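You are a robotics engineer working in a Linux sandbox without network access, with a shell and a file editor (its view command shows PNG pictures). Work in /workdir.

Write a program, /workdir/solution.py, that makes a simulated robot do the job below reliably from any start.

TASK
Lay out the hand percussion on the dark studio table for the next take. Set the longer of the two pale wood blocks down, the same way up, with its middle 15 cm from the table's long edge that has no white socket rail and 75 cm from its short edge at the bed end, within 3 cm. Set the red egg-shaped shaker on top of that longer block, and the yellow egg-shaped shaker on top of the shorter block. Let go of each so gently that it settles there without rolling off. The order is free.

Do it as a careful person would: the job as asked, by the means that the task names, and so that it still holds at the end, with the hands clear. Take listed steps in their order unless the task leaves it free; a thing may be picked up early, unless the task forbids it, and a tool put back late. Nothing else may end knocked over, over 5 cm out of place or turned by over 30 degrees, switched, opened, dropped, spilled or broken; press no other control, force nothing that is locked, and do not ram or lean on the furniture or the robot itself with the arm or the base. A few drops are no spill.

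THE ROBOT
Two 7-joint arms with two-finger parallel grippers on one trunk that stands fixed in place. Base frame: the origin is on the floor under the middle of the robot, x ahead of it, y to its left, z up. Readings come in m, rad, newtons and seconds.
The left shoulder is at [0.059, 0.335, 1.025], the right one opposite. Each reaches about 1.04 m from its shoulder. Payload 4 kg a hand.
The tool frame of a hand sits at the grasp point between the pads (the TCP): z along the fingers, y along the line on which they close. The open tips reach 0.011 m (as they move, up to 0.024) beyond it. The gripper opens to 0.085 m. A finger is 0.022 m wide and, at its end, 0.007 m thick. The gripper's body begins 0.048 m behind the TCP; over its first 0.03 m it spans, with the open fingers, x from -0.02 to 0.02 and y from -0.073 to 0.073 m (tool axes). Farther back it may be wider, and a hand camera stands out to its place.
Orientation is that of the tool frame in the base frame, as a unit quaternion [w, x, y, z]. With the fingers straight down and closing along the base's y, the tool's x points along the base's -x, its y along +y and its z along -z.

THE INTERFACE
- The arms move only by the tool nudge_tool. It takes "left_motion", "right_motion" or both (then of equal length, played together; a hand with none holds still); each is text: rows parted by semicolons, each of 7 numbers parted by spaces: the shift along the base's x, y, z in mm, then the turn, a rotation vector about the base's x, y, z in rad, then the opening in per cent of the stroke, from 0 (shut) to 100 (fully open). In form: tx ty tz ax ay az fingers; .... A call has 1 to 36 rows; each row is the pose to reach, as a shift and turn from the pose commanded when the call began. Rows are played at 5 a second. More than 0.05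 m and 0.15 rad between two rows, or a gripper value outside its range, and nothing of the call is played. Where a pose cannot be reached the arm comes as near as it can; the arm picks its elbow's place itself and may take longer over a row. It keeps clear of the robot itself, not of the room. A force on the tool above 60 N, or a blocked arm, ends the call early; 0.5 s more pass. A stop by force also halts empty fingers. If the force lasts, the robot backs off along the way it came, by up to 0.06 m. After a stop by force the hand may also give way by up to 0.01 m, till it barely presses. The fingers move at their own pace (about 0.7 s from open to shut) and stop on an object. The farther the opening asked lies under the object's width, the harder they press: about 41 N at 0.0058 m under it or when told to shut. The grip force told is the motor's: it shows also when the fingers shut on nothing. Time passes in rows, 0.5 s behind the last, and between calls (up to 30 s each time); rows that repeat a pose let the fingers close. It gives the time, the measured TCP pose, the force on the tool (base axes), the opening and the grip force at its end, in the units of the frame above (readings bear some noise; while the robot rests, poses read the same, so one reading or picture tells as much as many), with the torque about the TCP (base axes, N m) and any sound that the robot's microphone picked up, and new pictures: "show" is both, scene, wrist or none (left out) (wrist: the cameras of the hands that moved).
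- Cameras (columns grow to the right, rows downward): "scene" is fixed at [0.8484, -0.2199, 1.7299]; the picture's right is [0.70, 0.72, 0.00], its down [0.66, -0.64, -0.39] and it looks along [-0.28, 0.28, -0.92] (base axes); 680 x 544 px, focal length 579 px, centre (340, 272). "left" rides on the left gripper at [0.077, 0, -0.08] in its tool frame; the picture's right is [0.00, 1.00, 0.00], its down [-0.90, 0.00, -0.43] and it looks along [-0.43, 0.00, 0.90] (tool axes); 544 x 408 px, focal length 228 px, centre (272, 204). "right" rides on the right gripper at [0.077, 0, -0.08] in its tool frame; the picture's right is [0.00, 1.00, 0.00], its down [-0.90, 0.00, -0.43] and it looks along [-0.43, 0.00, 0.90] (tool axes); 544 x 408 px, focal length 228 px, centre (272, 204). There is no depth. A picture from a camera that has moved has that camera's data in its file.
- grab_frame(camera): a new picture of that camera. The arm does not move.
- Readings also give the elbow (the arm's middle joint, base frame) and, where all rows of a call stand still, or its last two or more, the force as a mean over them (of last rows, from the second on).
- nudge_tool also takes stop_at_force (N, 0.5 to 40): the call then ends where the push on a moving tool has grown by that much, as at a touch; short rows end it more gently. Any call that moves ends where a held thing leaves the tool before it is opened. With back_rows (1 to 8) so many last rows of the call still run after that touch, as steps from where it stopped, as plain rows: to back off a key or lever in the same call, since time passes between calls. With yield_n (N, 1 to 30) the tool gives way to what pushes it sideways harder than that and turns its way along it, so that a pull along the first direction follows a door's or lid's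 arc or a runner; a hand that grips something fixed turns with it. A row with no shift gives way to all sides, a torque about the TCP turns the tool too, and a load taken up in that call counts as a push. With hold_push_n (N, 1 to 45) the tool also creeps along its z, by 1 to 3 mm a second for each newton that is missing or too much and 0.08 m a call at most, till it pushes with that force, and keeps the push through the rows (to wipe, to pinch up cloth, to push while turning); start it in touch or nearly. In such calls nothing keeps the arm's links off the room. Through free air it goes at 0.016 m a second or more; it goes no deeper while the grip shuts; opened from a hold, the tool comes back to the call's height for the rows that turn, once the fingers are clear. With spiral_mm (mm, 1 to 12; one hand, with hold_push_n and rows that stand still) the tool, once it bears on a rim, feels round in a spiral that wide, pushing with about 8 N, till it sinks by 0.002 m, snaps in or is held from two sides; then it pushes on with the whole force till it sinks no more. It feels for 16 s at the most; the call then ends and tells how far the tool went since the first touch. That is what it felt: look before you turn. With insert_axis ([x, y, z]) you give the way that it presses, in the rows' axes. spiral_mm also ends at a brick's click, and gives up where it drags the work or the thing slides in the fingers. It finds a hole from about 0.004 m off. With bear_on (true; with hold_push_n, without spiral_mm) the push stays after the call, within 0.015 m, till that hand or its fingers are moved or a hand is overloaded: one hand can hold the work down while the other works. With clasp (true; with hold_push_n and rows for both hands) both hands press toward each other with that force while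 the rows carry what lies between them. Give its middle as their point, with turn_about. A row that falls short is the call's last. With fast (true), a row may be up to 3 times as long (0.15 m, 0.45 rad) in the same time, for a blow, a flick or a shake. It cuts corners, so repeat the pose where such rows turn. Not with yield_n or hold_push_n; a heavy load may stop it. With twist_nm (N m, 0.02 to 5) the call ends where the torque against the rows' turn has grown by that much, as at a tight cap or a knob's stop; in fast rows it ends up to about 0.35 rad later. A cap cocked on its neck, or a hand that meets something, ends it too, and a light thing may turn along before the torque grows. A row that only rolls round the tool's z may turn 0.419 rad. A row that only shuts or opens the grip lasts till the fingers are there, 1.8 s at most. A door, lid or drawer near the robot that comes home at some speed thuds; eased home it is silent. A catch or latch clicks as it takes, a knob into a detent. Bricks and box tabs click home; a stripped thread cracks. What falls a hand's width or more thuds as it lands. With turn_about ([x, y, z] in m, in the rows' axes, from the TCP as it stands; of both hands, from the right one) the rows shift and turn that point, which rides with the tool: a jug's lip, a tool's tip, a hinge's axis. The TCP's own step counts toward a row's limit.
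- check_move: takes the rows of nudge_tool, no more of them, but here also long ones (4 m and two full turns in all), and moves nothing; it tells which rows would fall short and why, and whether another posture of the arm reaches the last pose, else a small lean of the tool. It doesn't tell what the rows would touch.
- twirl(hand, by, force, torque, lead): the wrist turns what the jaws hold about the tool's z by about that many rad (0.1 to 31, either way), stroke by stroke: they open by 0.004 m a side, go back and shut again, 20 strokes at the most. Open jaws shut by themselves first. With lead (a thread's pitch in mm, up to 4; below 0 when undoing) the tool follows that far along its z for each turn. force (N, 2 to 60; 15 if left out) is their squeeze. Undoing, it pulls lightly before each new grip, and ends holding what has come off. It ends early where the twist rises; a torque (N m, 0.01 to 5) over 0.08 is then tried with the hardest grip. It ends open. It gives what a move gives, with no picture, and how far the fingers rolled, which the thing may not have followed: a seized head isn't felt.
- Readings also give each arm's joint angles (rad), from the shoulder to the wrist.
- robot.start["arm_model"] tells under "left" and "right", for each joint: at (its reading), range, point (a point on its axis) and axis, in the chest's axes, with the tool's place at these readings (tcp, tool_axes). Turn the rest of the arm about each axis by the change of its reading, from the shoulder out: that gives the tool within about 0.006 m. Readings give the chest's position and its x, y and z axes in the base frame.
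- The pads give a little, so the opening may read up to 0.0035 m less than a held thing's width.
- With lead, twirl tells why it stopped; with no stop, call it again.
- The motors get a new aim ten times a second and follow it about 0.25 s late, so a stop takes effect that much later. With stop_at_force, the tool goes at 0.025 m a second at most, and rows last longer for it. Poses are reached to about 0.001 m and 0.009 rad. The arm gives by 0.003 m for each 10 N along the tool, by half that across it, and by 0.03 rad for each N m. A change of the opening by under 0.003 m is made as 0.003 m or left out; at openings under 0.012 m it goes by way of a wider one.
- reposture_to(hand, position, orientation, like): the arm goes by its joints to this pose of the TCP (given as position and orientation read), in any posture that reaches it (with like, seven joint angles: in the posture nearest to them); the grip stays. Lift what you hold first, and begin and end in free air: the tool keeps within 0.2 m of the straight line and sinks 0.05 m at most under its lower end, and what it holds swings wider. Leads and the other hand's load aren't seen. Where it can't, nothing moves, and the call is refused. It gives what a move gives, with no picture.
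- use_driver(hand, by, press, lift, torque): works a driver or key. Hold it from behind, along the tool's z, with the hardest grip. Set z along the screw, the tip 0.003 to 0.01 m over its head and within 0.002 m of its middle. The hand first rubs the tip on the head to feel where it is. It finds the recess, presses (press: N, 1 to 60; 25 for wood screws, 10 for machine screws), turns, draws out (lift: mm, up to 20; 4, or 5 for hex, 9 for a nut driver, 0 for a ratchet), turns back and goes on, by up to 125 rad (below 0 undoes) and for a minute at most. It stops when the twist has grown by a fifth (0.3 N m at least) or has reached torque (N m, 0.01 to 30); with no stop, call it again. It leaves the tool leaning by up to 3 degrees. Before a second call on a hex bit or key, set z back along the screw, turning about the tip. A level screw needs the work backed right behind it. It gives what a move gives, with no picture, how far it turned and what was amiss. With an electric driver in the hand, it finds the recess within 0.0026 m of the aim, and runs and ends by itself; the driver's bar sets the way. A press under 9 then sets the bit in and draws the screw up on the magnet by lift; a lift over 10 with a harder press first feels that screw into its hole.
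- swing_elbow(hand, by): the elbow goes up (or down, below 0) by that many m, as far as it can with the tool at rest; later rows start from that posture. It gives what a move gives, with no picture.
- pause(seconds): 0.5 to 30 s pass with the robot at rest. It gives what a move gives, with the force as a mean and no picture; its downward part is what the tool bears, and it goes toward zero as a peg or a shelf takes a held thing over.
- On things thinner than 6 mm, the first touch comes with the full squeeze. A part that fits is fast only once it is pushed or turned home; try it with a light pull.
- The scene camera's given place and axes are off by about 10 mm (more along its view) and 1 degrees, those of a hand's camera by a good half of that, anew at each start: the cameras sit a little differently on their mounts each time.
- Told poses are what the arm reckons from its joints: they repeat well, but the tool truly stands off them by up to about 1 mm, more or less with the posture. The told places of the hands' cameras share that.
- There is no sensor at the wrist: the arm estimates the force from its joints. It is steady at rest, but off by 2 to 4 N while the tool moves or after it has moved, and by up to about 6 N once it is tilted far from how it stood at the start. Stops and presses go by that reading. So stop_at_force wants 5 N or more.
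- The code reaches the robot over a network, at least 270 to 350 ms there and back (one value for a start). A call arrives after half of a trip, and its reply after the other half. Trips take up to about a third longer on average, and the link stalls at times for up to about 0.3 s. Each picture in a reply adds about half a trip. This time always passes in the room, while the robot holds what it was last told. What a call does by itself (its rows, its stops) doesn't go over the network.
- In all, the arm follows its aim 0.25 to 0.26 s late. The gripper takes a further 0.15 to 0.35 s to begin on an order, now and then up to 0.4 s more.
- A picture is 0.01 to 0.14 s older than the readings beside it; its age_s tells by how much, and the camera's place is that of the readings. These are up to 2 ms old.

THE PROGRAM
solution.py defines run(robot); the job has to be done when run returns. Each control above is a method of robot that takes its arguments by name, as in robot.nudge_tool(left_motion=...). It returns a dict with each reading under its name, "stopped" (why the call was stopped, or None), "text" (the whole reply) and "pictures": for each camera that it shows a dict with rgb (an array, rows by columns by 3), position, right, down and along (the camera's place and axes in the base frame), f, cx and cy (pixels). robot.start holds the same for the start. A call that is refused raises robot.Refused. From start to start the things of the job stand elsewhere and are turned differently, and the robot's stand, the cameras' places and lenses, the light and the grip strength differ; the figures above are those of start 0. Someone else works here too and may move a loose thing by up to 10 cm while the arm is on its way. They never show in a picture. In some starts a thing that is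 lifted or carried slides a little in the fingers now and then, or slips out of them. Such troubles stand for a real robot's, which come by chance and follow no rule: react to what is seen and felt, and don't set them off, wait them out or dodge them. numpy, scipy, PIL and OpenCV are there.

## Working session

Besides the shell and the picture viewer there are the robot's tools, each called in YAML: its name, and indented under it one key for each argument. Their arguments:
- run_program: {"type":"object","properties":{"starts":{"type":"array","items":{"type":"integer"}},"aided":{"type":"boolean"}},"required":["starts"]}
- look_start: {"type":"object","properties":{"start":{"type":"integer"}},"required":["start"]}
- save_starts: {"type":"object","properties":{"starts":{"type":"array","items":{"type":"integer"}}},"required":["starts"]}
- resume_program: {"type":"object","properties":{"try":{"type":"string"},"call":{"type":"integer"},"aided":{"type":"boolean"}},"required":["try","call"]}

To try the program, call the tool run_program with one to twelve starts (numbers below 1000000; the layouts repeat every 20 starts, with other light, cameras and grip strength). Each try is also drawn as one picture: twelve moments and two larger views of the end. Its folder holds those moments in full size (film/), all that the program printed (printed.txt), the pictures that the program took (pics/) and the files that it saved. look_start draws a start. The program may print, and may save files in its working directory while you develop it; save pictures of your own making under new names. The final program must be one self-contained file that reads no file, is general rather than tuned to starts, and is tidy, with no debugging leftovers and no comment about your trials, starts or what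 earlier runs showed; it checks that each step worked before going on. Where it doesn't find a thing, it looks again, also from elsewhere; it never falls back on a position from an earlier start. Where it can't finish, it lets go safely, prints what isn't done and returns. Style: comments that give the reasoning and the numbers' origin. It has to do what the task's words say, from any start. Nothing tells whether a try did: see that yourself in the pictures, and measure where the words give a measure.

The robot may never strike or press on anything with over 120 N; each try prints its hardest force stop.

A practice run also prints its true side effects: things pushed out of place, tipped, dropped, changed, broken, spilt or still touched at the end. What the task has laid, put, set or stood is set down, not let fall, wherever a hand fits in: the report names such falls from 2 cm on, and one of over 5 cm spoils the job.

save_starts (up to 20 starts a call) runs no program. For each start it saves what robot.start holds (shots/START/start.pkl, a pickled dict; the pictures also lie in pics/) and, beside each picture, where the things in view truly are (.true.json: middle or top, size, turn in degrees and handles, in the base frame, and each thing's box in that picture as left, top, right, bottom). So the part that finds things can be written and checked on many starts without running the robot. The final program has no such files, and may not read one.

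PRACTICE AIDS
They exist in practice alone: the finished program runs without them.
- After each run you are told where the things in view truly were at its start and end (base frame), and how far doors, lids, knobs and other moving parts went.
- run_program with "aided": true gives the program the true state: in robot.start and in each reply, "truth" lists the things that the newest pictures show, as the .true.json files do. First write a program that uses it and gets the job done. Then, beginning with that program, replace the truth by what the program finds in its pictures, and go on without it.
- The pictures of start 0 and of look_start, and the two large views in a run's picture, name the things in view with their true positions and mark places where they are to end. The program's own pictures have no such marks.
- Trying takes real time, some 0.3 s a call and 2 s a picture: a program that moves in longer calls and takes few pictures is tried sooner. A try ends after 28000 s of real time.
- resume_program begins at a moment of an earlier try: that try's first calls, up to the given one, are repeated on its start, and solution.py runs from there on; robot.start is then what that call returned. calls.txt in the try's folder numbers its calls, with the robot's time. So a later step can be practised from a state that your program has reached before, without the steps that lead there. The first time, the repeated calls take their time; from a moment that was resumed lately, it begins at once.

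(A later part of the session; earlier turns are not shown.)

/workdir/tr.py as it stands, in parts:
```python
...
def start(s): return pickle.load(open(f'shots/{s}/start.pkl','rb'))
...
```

View /tmp/a.png

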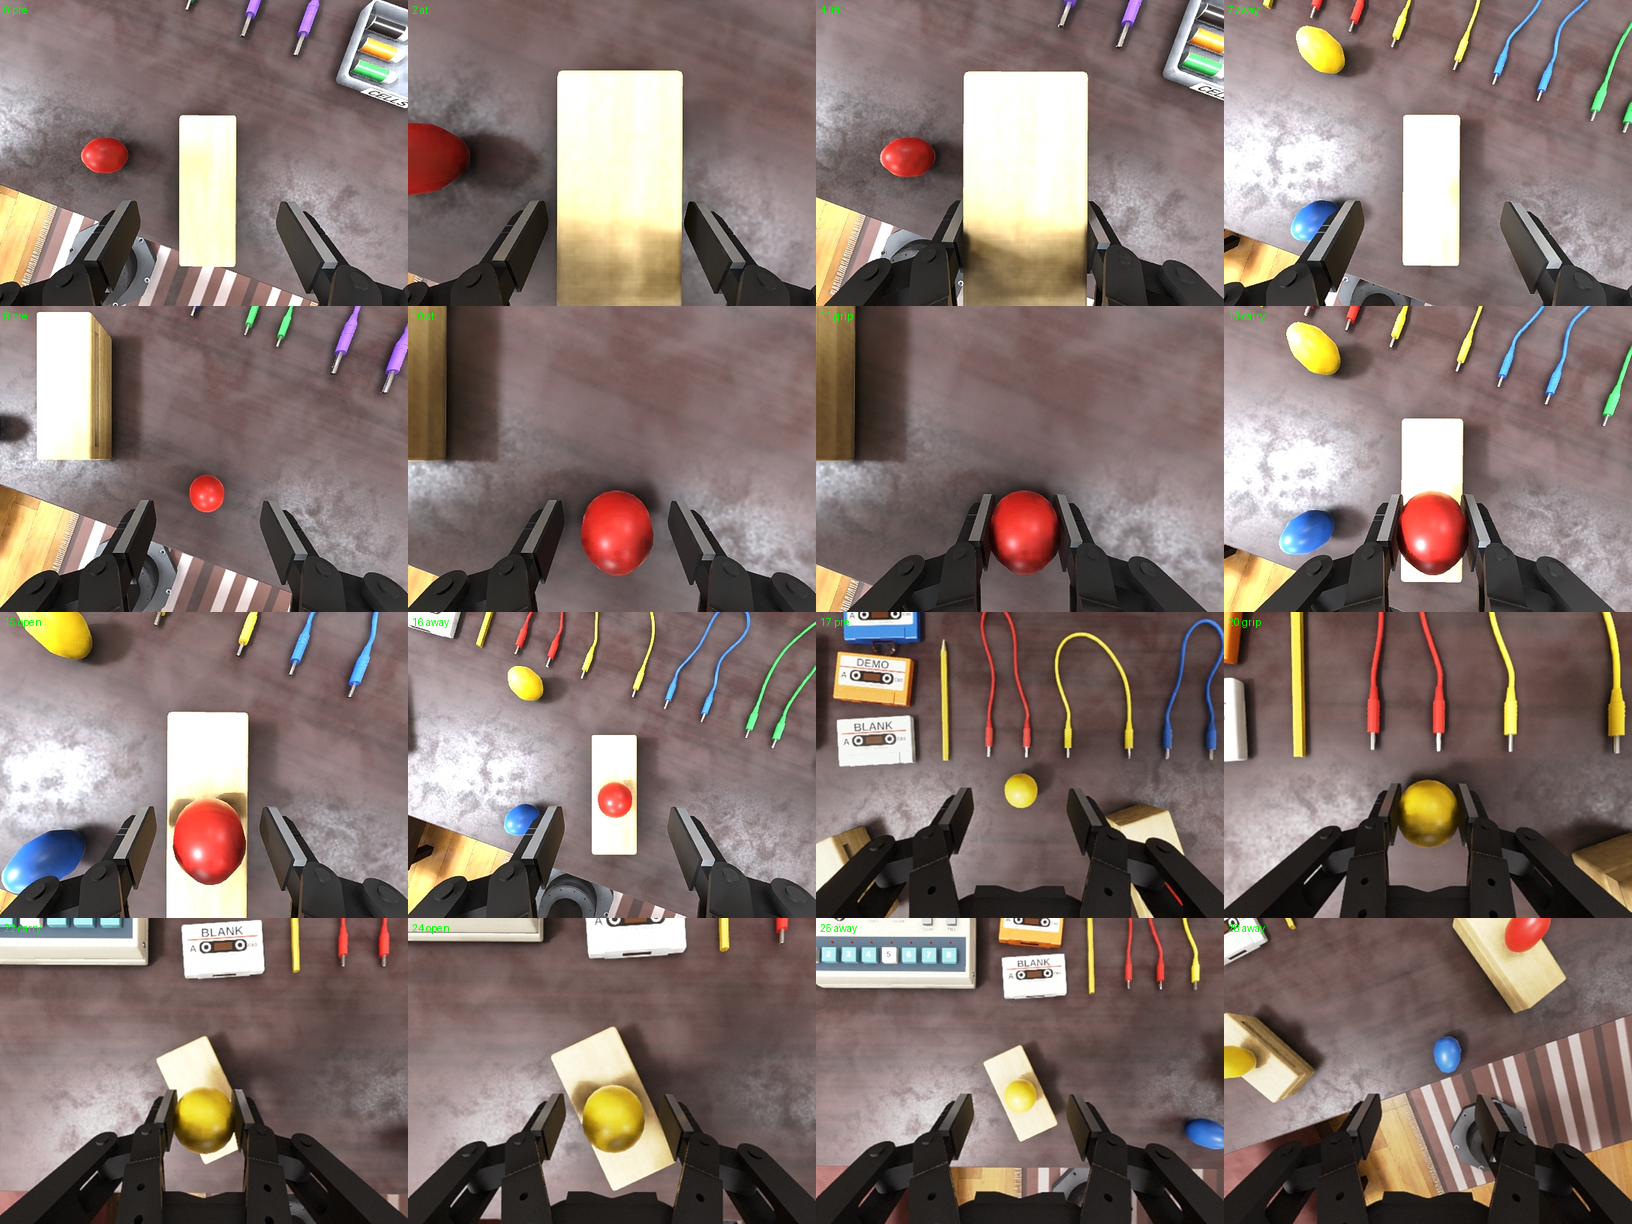

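```bash
cd /workdir; cat > dev/a1.py <<'E'
import math, pickle, time
from dataclasses import dataclass, replace
import numpy as np, cv2
from scipy.spatial.transform import Rotation
D=math.radians
SIDES=('left','right')
LOG=[]
def orientation(heading,tilt): return Rotation.from_euler('ZY',[heading,-tilt]).as_matrix()@np.diag([1.,-1.,-1.])
def wrap(a,period=2*math.pi): return (a+period/2)%period-period/2
@dataclass
class Thing:
    name:str; centre:np.ndarray; yaw:float=0.; tilt:float=0.
    @property
    def egg(s): return s.name not in('long','short')
    @property
    def size(s): return np.array({'long':(.16,.06,.043),'short':(.125,.06,.043)}.get(s.name,(.042,.042,.055)))
    def distance(s,P):
        d=P-s.centre
        if s.egg:
            d[...,2]=np.maximum(d[...,2]-0.0065,0); return np.linalg.norm(d,axis=-1)-0.021
        c,n=math.cos(s.yaw),math.sin(s.yaw)
        q=np.stack([abs(c*d[...,0]+n*d[...,1]),abs(c*d[...,1]-n*d[...,0]),d[...,2]],-1)-s.size/2
        return np.linalg.norm(np.maximum(q,0),axis=-1)+np.minimum(q.max(-1),0)
def grid(lo,hi,step=0.007):
    ax=[np.linspace(a,b,max(2,math.ceil((b-a)/step)+1)) for a,b in zip(lo,hi)]
    P=np.stack(np.meshgrid(*ax),-1).reshape(-1,3)
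    return P[(np.isclose(P,lo)|np.isclose(P,hi)).any(1)]
def hand_points(opening):
    w=opening/2; tip=0.024-0.013*(opening/0.085)**2
    fing=grid((-.011,w,tip-.038),(.011,w+.013,tip)); link=grid((-.02,w,-.09),(.02,min(w+.035,.073),tip-.036),.01)
    m=np.array([1,-1,1])
    body=[grid((-.02,-.04,-.09),(.02,.04,-.048),.01),grid((-.04,-.04,-.2),(.04,.04,-.09),.02),grid((-.058,-.02,-.125),(-.03,.02,-.075),.01),grid((.04,-.02,-.13),(.11,.02,-.075),.02)]
    return np.vstack([fing,fing*m,link,link*m]+body)
class Job:
    def __init__(s,robot):
        s.r=robot; s.state=dict(robot.start); s.grip={h:robot.start[h+'_opening'] for h in SIDES}; s.heading={}
        s.shoulder={}
        for h in SIDES:
            m=robot.start['arm_model'][h]
            s.heading[h]=math.pi*np.sign(m['at'][6]*m['axis'][6][2])
            s.shoulder[h]=np.array(m['point'][1])+robot.start['chest position']
        s.things={}; s.z=0.725
    def tool(s,h):
        q=s.state[h+'_orientation']; return np.array(s.state[h+'_position']),Rotation.from_quat([*q[1:],q[0]]).as_matrix()
    def pose(s,h):
        p,R=s.tool(h); hd=math.atan2(R[0,1],-R[1,1]); hd=s.heading[h]+wrap(hd-s.heading[h])
        return np.array([*p,hd,math.atan2(R[2,0],-R[2,2])])
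    def call(s,rows,tag='',**kw):
        rep=s.r.nudge_tool(**{h+'_motion':'; '.join(' '.join('%.4f'%v for v in r) for r in R) for h,R in rows.items()},**kw)
        s.state.update(rep)
        for h in rows: s.heading[h]=s.pose(h)[3]
        if rep.get('pictures'):
            LOG.append((tag,{k:v for k,v in s.state.items() if k!='arm_model'}))
        for h in rows:
            print('%-8s'%tag,h,rep['t'],np.round(s.pose(h),3),'F',rep[h+'_ft_force'],'op',rep[h+'_opening'],rep[h+'_grasp_force'],rep['stopped'] or '',{k:v for k,v in rep.items() if 'sound' in k or 'heard' in k} or '')
        return rep
    def move(s,goals,step=0.04,tag='',show=None,**kw):
        a={h:s.pose(h) for h in goals}
        n=max(max(np.linalg.norm((g-a[h])[:3])/step,np.linalg.norm((g-a[h])[3:])/0.13) for h,g in goals.items()); n=max(1,math.ceil(n))
        T=list(np.arange(1,n+1)/n)+([1.] if show else [])
        while T:
            part,T=T[:36 if len(T)<=36 else 20],T[36 if len(T)<=36 else 20:]
            rows={}
            for h,g in goals.items():
                p,R=s.tool(h); rows[h]=[]
                for t in part:
                    q=a[h]+(g-a[h])*t
                    rows[h].append([*(1000*(q[:3]-p)),*Rotation.from_matrix(orientation(*q[3:])@R.T).as_rotvec(),min(100,s.grip[h]/0.00085)])
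            rep=s.call(rows,tag,**kw,**({'show':show} if show and not T else {}))
            if rep['stopped']: return rep
        return rep
    def fingers(s,h,w,n=1,tag='',**kw):
        W=np.linspace(s.grip[h],w,n+1)[1:]; s.grip[h]=w
        return s.call({h:[[0]*6+[min(100,x/0.00085)] for x in W]},tag,**kw)
    def reach(s,h,q):
        return min(0.715-np.linalg.norm(q[:3]+[0,0,dz]-0.3095*orientation(*q[3:])[:,2]-s.shoulder[h]) for dz in (0,0.12))
    def clearance(s,q,P,skip):
        W=q[:3]+P@orientation(*q[3:]).T
        return min(t.distance(W).min() for t in s.things.values() if t.name not in skip)
    def best(s,h,p,tilt,headings,P,skip,prefer=None):
        rad=math.atan2(p[1]-s.shoulder[h][1],p[0]-s.shoulder[h][0]); out=(-1e9,None)
        for hd in headings:
            hd=rad+wrap(hd-rad); q=np.array([*p,hd,tilt])
            if abs(hd-rad)>D(110) or s.reach(h,q)<0: continue
            sc=min(s.clearance(q,P,skip),0.015)-0.002*abs(hd-(rad if prefer is None else prefer))
            if sc>out[0]: out=(sc,q)
        return out
    def plan(s,name,target,sides=SIDES):
        t=s.things[name]; up=np.array([0,0,0.0055 if t.egg else 0.007]); out=(-1e9,)
        allh=np.radians(np.arange(-120,121,10))
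        for h in sides:
          for op in ((0.068,0.056) if t.egg else (0.085,0.075)):
            P=hand_points(op)
            for tilt in np.radians([10,15,20,25,30,35,40]):
                a,qa=s.best(h,t.centre+up,tilt,allh if t.egg else [t.yaw,t.yaw+math.pi],P,[name])
                if qa is None: continue
                Q=P if t.egg else np.vstack([P,(grid(-t.size/2,t.size/2,.01)-up)@orientation(0,tilt)])
                b,qb=s.best(h,target+up,tilt,allh,Q,[name]+([{'red':'long','yellow':'short'}[name]] if t.egg else []),qa[3])
                sc=min(a,b)+0.3*max(a,b)-0.01*abs(tilt-D(25))+0.2*op-0.01*np.linalg.norm(t.centre-s.shoulder[h])
                if qb is not None and sc>out[0]: out=(sc,h,op,qa,qb,a,b)
        return out
    def update(s):
        T=[t for t in s.state['truth'] if t['name'] in('egg shaker','wood block')]
        for t in T:
            c=np.array(t['centre'])
            if t['name']=='wood block': n='long' if t['size'][0]>.14 else 'short'
            elif len([k for k in s.things if s.things[k].egg])<3:
                p=s.r.start['pictures']['scene'];v=c-p['position']
                u=(p['cx']+p['f']*(v@p['right'])/(v@p['along']),p['cy']+p['f']*(v@p['down'])/(v@p['along']))
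                ys=sorted(e['centre'][1] for e in T if e['name']=='egg shaker'); tb=[e for e in s.state['truth'] if 'top' in e][0]['top']
                n='blue' if np.linalg.norm(c[:2]-tb[:2]-[-0.06,0.12])<0.005 else 'red' if c[1]==ys[0] else 'yellow'
            else:
                n=min(('red','yellow','blue'),key=lambda k:np.linalg.norm(s.expect(k)-c)+0.0003*abs(wrap(math.degrees(s.things[k].yaw)-t['yaw'],360))*(k!=s.held))
            if n in s.things and n!=s.held and np.linalg.norm(s.things[n].centre-c)>0.003: print('  !! MOVED',n,s.things[n].centre,c,t['yaw'],t['tilt'])
            if n==s.held:
                p,R=s.tool(s.hand); print('  held',n,'offset',np.round((c-p)*1000,1),'yaw',t['yaw'],'tilt',t['tilt'])
            s.things[n]=Thing(n,c,D(t['yaw']),t['tilt']); t['id']=n
    def expect(s,k): return s.tool(s.hand)[0] if k==s.held else s.things[k].centre
    def look(s,h,q,tag,**kw):
        rep=s.move({h:q},tag=tag,show='wrist',**kw); s.update(); return rep
    def park(s,h): return np.array([0.55,s.shoulder[h][1],1.02,0,D(25)])
    def transfer(s,name,target):
        Z=lambda q,z:np.array([q[0],q[1],z,q[3],q[4]])
        sc,h,op,qa,qb,a,b=s.plan(name,target()); print('PLAN',name,h,op,np.round(qa,3),np.round(qb,3),round(a,4),round(b,4))
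        o=[k for k in SIDES if k!=h][0]; s.hand=h
        s.move({o:s.park(o)},tag='park'); s.grip[h]=op
        for k in range(4):
            c=s.things[name].centre
            s.look(h,Z(qa,s.z+0.16),'hover '+name)
            if np.linalg.norm(c-s.things[name].centre)<0.003: s.look(h,Z(qa,s.z+0.095),'near '+name,step=0.03)
            if np.linalg.norm(c-s.things[name].centre)<0.003: s.look(h,qa,'at '+name,step=0.005,stop_at_force=10)
            if np.linalg.norm(c-s.things[name].centre)<0.003: break
            s.move({h:Z(s.pose(h),s.z+0.16)},tag='up')
            sc,h,op,qa,qb,a,b=s.plan(name,target(),[h]); s.grip[h]=op
        t=s.things[name]
        if t.egg:
            s.fingers(h,0.046,tag='close'); s.fingers(h,0.036,n=3,tag='grip')
        else: s.fingers(h,0.053,tag='grip')
        s.held=name; lift=0.075
        for q,tag,st in ((Z(qa,qa[2]+lift),'lift ',0.015),(Z(qb,qa[2]+lift),'carry ',0.025)):
            rep=s.look(h,q,tag+name,step=st)
            if rep['stopped']: print(rep['text'].splitlines()[-3:])
            if rep[h+'_opening']<(0.0372 if t.egg else 0.056):
                print('  !! LOST',name); s.r.pause(seconds=2); s.held=None; s.grip[h]=op; s.look(h,Z(s.pose(h),s.z+0.2),'lost '+name); return False
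        off=s.tool(h)[0]-s.things[name].centre; g=target()+off; qb[:3]=g
        s.look(h,Z(qb,g[2]+0.008),'low '+name,step=0.015)
        rep=s.move({h:Z(qb,g[2]-0.008)},step=0.001,tag='touch',stop_at_force=5)
        s.fingers(h,op,n=5,tag='open '+name,show='wrist'); s.update(); s.held=None
        s.move({h:Z(s.pose(h),s.pose(h)[2]+0.06)},step=0.015,tag='rise')
        s.look(h,Z(s.pose(h),s.z+0.19),'away '+name); return True
    def run(s):
        s.held=None; s.update()
        tb=[e for e in s.state['truth'] if 'top' in e][0]['top']; goal=np.array([tb[0]+0.02,tb[1]+0.01,s.z+0.0215])
        s.grip={h:0.085 for h in SIDES}
        s.move({h:s.park(h) for h in SIDES},tag='survey',show='both'); s.update()
        for d in ((0.04,0,-0.04,50,5),(0.08,0,-0.10,-50,20),(0.13,-0.06,-0.08,0,50),(0.05,-0.1,-0.1,0,10)):
            s.move({h:s.park(h)*[1,1,1,1,0]+[d[0],d[1]*g,d[2],D(d[3])*g,D(d[4])] for h,g in zip(SIDES,(1,-1))},tag='calib',show='wrist'); s.update()
        s.look('left',np.array([0.57,0.68,1.0,0,D(25)]),'corner')
        s.look('left',np.array([0.62,0.75,0.93,D(20),D(25)]),'corner')
        for name,tg in (('yellow',lambda:s.things['short'].centre+[0,0,0.049]),('long',lambda:goal),('red',lambda:s.things['long'].centre+[0,0,0.049])):
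            for k in range(3):
                if s.transfer(name,tg): break
        s.move({h:s.park(h) for h in SIDES},tag='final',show='both'); s.update()
def run(robot):
    try: Job(robot).run()
    finally:
        for tag,r in LOG:
            for p in r['pictures'].values():
                if 'rgb' in p: p['png']=cv2.imencode('.png',p.pop('rgb'))[1]
        pickle.dump(LOG,open('log.pkl','wb'))
        print('.'*3000)
E
cp dev/a1.py solution.py; df -h /workdir | tail -1; du -sh runs/*
```

```text
/dev/vda        252G  1.5G   80G   2% /
19M	runs/002_start0
22M	runs/003_start0
52M	runs/004_start0
```

run_program:
  starts: [1]
  aided: true

```text
start 1: the program crashed; ended at 15 s after 4 calls; force stops 0; side effects: none; picture: runs/005_start1/film.png
truly, at the start (base frame, m): wood block middle [0.748, -0.313, 0.746], turned 20.0 degrees; studio table front top [0.73, 0.06, 0.725], turned 0.0 degrees; egg shaker middle [0.831, -0.146, 0.752], turned 135.0 degrees; egg shaker middle [0.836, 0.33, 0.752], turned 179.0 degrees; wood block middle [0.699, 0.371, 0.746], turned 124.0 degrees; egg shaker middle [0.67, 0.18, 0.752], turned 0.0 degrees; rechargeable battery middle [0.897, -0.379, 0.735], turned -90.0 degrees; purple instrument cable plug middle [0.941, -0.285, 0.731], turned -91.0 degrees; purple instrument cable plug middle [0.941, -0.215, 0.731], turned 91.0 degrees; rechargeable battery middle [0.925, -0.379, 0.735], turned -90.0 degrees; green patch cable plug middle [0.929, -0.137, 0.729], turned -91.0 degrees
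truly, at the end (base frame, m): wood block middle [0.748, -0.313, 0.746], turned 20.0 degrees; studio table front top [0.73, 0.06, 0.725], turned 0.0 degrees; egg shaker middle [0.831, -0.146, 0.752], turned 135.0 degrees; egg shaker middle [0.836, 0.33, 0.752], turned 179.0 degrees; wood block middle [0.699, 0.371, 0.746], turned 124.0 degrees; egg shaker middle [0.67, 0.18, 0.752], turned 0.0 degrees; rechargeable battery middle [0.897, -0.379, 0.735], turned -90.0 degrees; rechargeable battery middle [0.925, -0.379, 0.735], turned -90.0 degrees; cassette middle [0.915, 0.44, 0.731], turned -86.0 degrees; red patch cable plug middle [0.929, 0.286, 0.729], turned -91.0 degrees
..........................................................................................................................................................................................................................................................................................................................................................................................................................................................................................................................................................................................................................................................................................................................................................................................................................................................................................................................................................................................................................................................................................................................................................................................................................................................................................................................................................................
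Traceback (most recent call last):
  File "solution.py", line 165, in run
    try: Job(robot).run()
         ~~~~~~~~~~~~~~^^
  File "solution.py", line 157, in run
    s.move({h:s.park(h)*[1,1,1,1,0]+[d[0],d[1]*g,d[2],D(d[3])*g,D(d[4])] for h,g in zip(SIDES,(1,-1))},tag='calib',show='wrist'); s.update()
    ~~~~~~^^^^^^^^^^^^^^^^^^^^^^^^^^^^^^^^^^^^^^^^^^^^^^^^^^^^^^^^^^^^^^^^^^^^^^^^^^^^^^^^^^^^^^^^^^^^^^^^^^^^^^^^^^^^^^^^^^^^^^
  File "solution.py", line 69, in move
    rep=s.call(rows,tag,**kw,**({'show':show} if show and not T else {}))
  File "solution.py", line 49, in call
    rep=s.r.nudge_tool(**{h+'_motion':'; '.join(' '.join('%.4f'%v for v in r) for r in R) for h,R in rows.items()},**kw)
Refused: row 1 steps farther than a row can; nothing moved
```

```bash
cd /workdir; head -12 runs/005_start1/printed.txt | cut -c1-200; python3 -c "
import pickle
L=pickle.load(open('runs/005_start1/log.pkl','rb'))
for t,r in L: print(t,r['left_orientation'],r['right_orientation'],r['left_joint angles'],r['right_joint angles'],r['text'][-300:])"
```

```text
survey   left 5.9 [ 0.55   0.335  1.021 -6.283  0.436] F [-2.2, -0.7, -1.8] op 0.0851 0.0  
survey   right 5.9 [ 0.55  -0.335  1.02   6.283  0.438] F [0.0, 0.5, 0.6] op 0.0851 0.1  
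calib    left 11.4 [ 0.565  0.335  1.006 -3.727  0.31 ] F [-0.3, -0.4, 0.3] op 0.0851 0.0  
calib    right 11.4 [ 0.564 -0.335  1.006  3.726  0.312] F [-1.2, 0.5, 0.1] op 0.0851 0.1  
calib    left 14.6 [ 0.569  0.336  0.998 -2.502  0.247] F [2.0, 1.1, -0.3] op 0.0851 0.2  
calib    right 14.6 [ 0.57  -0.334  0.998  2.513  0.246] F [0.8, 0.9, 0.7] op 0.0851 0.1  
........................................................................................................................................................................................................
Traceback (most recent call last):
survey [0.0, 0.976, 0.0, 0.216] [-0.003, 0.976, -0.001, 0.217] [0.035, 0.182, 0.061, 1.843, -0.031, 0.681, 0.044] [-0.284, 0.199, -0.314, 1.834, 0.094, 0.679, -0.072] , 1.834, 0.094, 0.679, -0.072]
right_elbow: [0.137, -0.3578, 1.4379]
left joints allow a turn about the tool's z of: [4.014, -3.316]
right joints allow a turn about the tool's z of: [3.142, -4.014]
chest position: [-0.0001, 0.0, 1.0249]
chest axes: [[1.0, 0.0, 0.0], [0.0, 1.0, 0.0], [0.0, 0.0, 1.0]]
```

```bash
cd /workdir; python3 - <<'E'
s=open('dev/a1.py').read()
s=s.replace("            rep=s.call(rows,tag,**kw,**({'show'","                s.heading[h]=q[3]\n            rep=s.call(rows,tag,**kw,**({'show'")
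s=s.replace("[3:])/0.13)","[3:])/0.125)").replace("print('.'*3000)","print(' '*3000)")
open('dev/a1.py','w').write(s)
E
cp dev/a1.py solution.py
```

```text
(no output)
```

run_program:
  starts: [1,2,3]
  aided: true

```text
start 1: the program ran to its end; ended at 120 s after 46 calls; force stops 0; side effects: none; picture: runs/006_start1/film.png
truly, at the start (base frame, m): wood block middle [0.748, -0.313, 0.746], turned 20.0 degrees; studio table front top [0.73, 0.06, 0.725], turned 0.0 degrees; egg shaker middle [0.831, -0.146, 0.752], turned 135.0 degrees; egg shaker middle [0.836, 0.33, 0.752], turned 179.0 degrees; wood block middle [0.699, 0.371, 0.746], turned 124.0 degrees; egg shaker middle [0.67, 0.18, 0.752], turned 0.0 degrees; rechargeable battery middle [0.897, -0.379, 0.735], turned -90.0 degrees; purple instrument cable plug middle [0.941, -0.285, 0.731], turned -91.0 degrees; purple instrument cable plug middle [0.941, -0.215, 0.731], turned 91.0 degrees; rechargeable battery middle [0.925, -0.379, 0.735], turned -90.0 degrees; green patch cable plug middle [0.929, -0.137, 0.729], turned -91.0 degrees
truly, at the end (base frame, m): wood block middle [0.75, 0.07, 0.746], turned 20.0 degrees; studio table front top [0.73, 0.06, 0.725], turned 0.0 degrees; egg shaker middle [0.75, 0.069, 0.795], turned 128.0 degrees; egg shaker middle [0.699, 0.371, 0.795], turned 174.0 degrees; wood block middle [0.699, 0.371, 0.746], turned 124.0 degrees; egg shaker middle [0.67, 0.18, 0.752], turned 0.0 degrees
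truly, parts that move: drum machine step four button slides from 0 (shut) to 3 (open) mm: -0 at the start, -0 to -0 on the way, -0 at the end; drum machine step five button slides from 0 (shut) to 3 (open) mm: -0 at the start, -0 to -0 on the way, -0 at the end; drum machine step six button slides from 0 (shut) to 3 (open) mm: -0 at the start, -0 to -0 on the way, -0 at the end; drum machine step three button slides from 0 (shut) to 3 (open) mm: -0 at the start, -0 to -0 on the way, -0 at the end; drum machine step seven button slides from 0 (shut) to 3 (open) mm: -0 at the start, -0 to -0 on the way, -0 at the end; drum machine step eight button slides from 0 (shut) to 3 (open) mm: -0 at the start, -0 to -0 on the way, -0 at the end; drum machine tempo knob turns from 0 (shut) to 270 (open) degrees: 135 at the start, 135 to 135 on the way, 135 at the end; drum machine volume knob turns from 0 (shut) to 270 (open) degrees: 190 at the start, 190 to 190 on the way, 190 at the end

start 2: the program ran to its end; ended at 128 s after 51 calls; force stops 0; side effects: none; picture: runs/006_start2/film.png
truly, at the start (base frame, m): wood block middle [0.737, -0.196, 0.746], turned 20.0 degrees; studio table front top [0.73, 0.06, 0.725], turned 0.0 degrees; egg shaker middle [0.805, -0.093, 0.752], turned 138.0 degrees; egg shaker middle [0.806, 0.243, 0.752], turned -58.0 degrees; wood block middle [0.653, 0.376, 0.746], turned -96.0 degrees; egg shaker middle [0.67, 0.18, 0.752], turned 0.0 degrees; red patch cable plug middle [0.929, 0.286, 0.729], turned -91.0 degrees; red patch cable plug middle [0.929, 0.234, 0.729], turned 90.0 degrees; cassette middle [0.915, 0.44, 0.731], turned -86.0 degrees
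truly, at the end (base frame, m): wood block middle [0.75, 0.07, 0.746], turned 20.0 degrees; studio table front top [0.73, 0.06, 0.725], turned 0.0 degrees; egg shaker middle [0.75, 0.07, 0.795], turned 138.0 degrees; egg shaker middle [0.654, 0.375, 0.795], turned -58.0 degrees; wood block middle [0.653, 0.376, 0.746], turned -97.0 degrees; egg shaker middle [0.67, 0.18, 0.752], turned 0.0 degrees
truly, parts that move: drum machine step three button slides from 0 (shut) to 3 (open) mm: -0 at the start, -0 to -0 on the way, -0 at the end; drum machine step four button slides from 0 (shut) to 3 (open) mm: -0 at the start, -0 to -0 on the way, -0 at the end; drum machine step five button slides from 0 (shut) to 3 (open) mm: -0 at the start, -0 to -0 on the way, -0 at the end; drum machine step six button slides from 0 (shut) to 3 (open) mm: -0 at the start, -0 to -0 on the way, -0 at the end; drum machine step seven button slides from 0 (shut) to 3 (open) mm: -0 at the start, -0 to -0 on the way, -0 at the end; drum machine step eight button slides from 0 (shut) to 3 (open) mm: -0 at the start, -0 to -0 on the way, -0 at the end; drum machine fill button slides from 0 (shut) to 3 (open) mm: -0 at the start, -0 to -0 on the way, -0 at the end

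start 3: the program ran to its end; ended at 130 s after 51 calls; force stops 0; side effects: none; picture: runs/006_start3/film.png
truly, at the start (base frame, m): wood block middle [0.762, -0.239, 0.746], turned 20.0 degrees; studio table front top [0.78, 0.01, 0.725], turned 0.0 degrees; egg shaker middle [0.705, -0.129, 0.752], turned 160.0 degrees; egg shaker middle [0.888, 0.145, 0.752], turned -84.0 degrees; wood block middle [0.862, 0.385, 0.746], turned -110.0 degrees; egg shaker middle [0.72, 0.13, 0.752], turned 0.0 degrees
truly, at the end (base frame, m): wood block middle [0.799, 0.02, 0.746], turned 20.0 degrees; studio table front top [0.78, 0.01, 0.725], turned 0.0 degrees; egg shaker middle [0.799, 0.02, 0.795], turned 161.0 degrees; egg shaker middle [0.862, 0.385, 0.795], turned -83.0 degrees; wood block middle [0.862, 0.385, 0.746], turned -110.0 degrees; egg shaker middle [0.72, 0.13, 0.752], turned 0.0 degrees
truly, parts that move: drum machine step eight button slides from 0 (shut) to 3 (open) mm: -0 at the start, -0 to -0 on the way, -0 at the end; drum machine step six button slides from 0 (shut) to 3 (open) mm: -0 at the start, -0 to -0 on the way, -0 at the end; drum machine step seven button slides from 0 (shut) to 3 (open) mm: -0 at the start, -0 to -0 on the way, -0 at the end; drum machine fill button slides from 0 (shut) to 3 (open) mm: -0 at the start, -0 to -0 on the way, -0 at the end; drum machine clear button slides from 0 (shut) to 3 (open) mm: -0 at the start, -0 to -0 on the way, -0 at the end; drum machine play button slides from 0 (shut) to 3 (open) mm: -0 at the start, -0 to -0 on the way, -0 at the end; drum machine step five button slides from 0 (shut) to 3 (open) mm: -0 at the start, -0 to -0 on the way, -0 at the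 end
```

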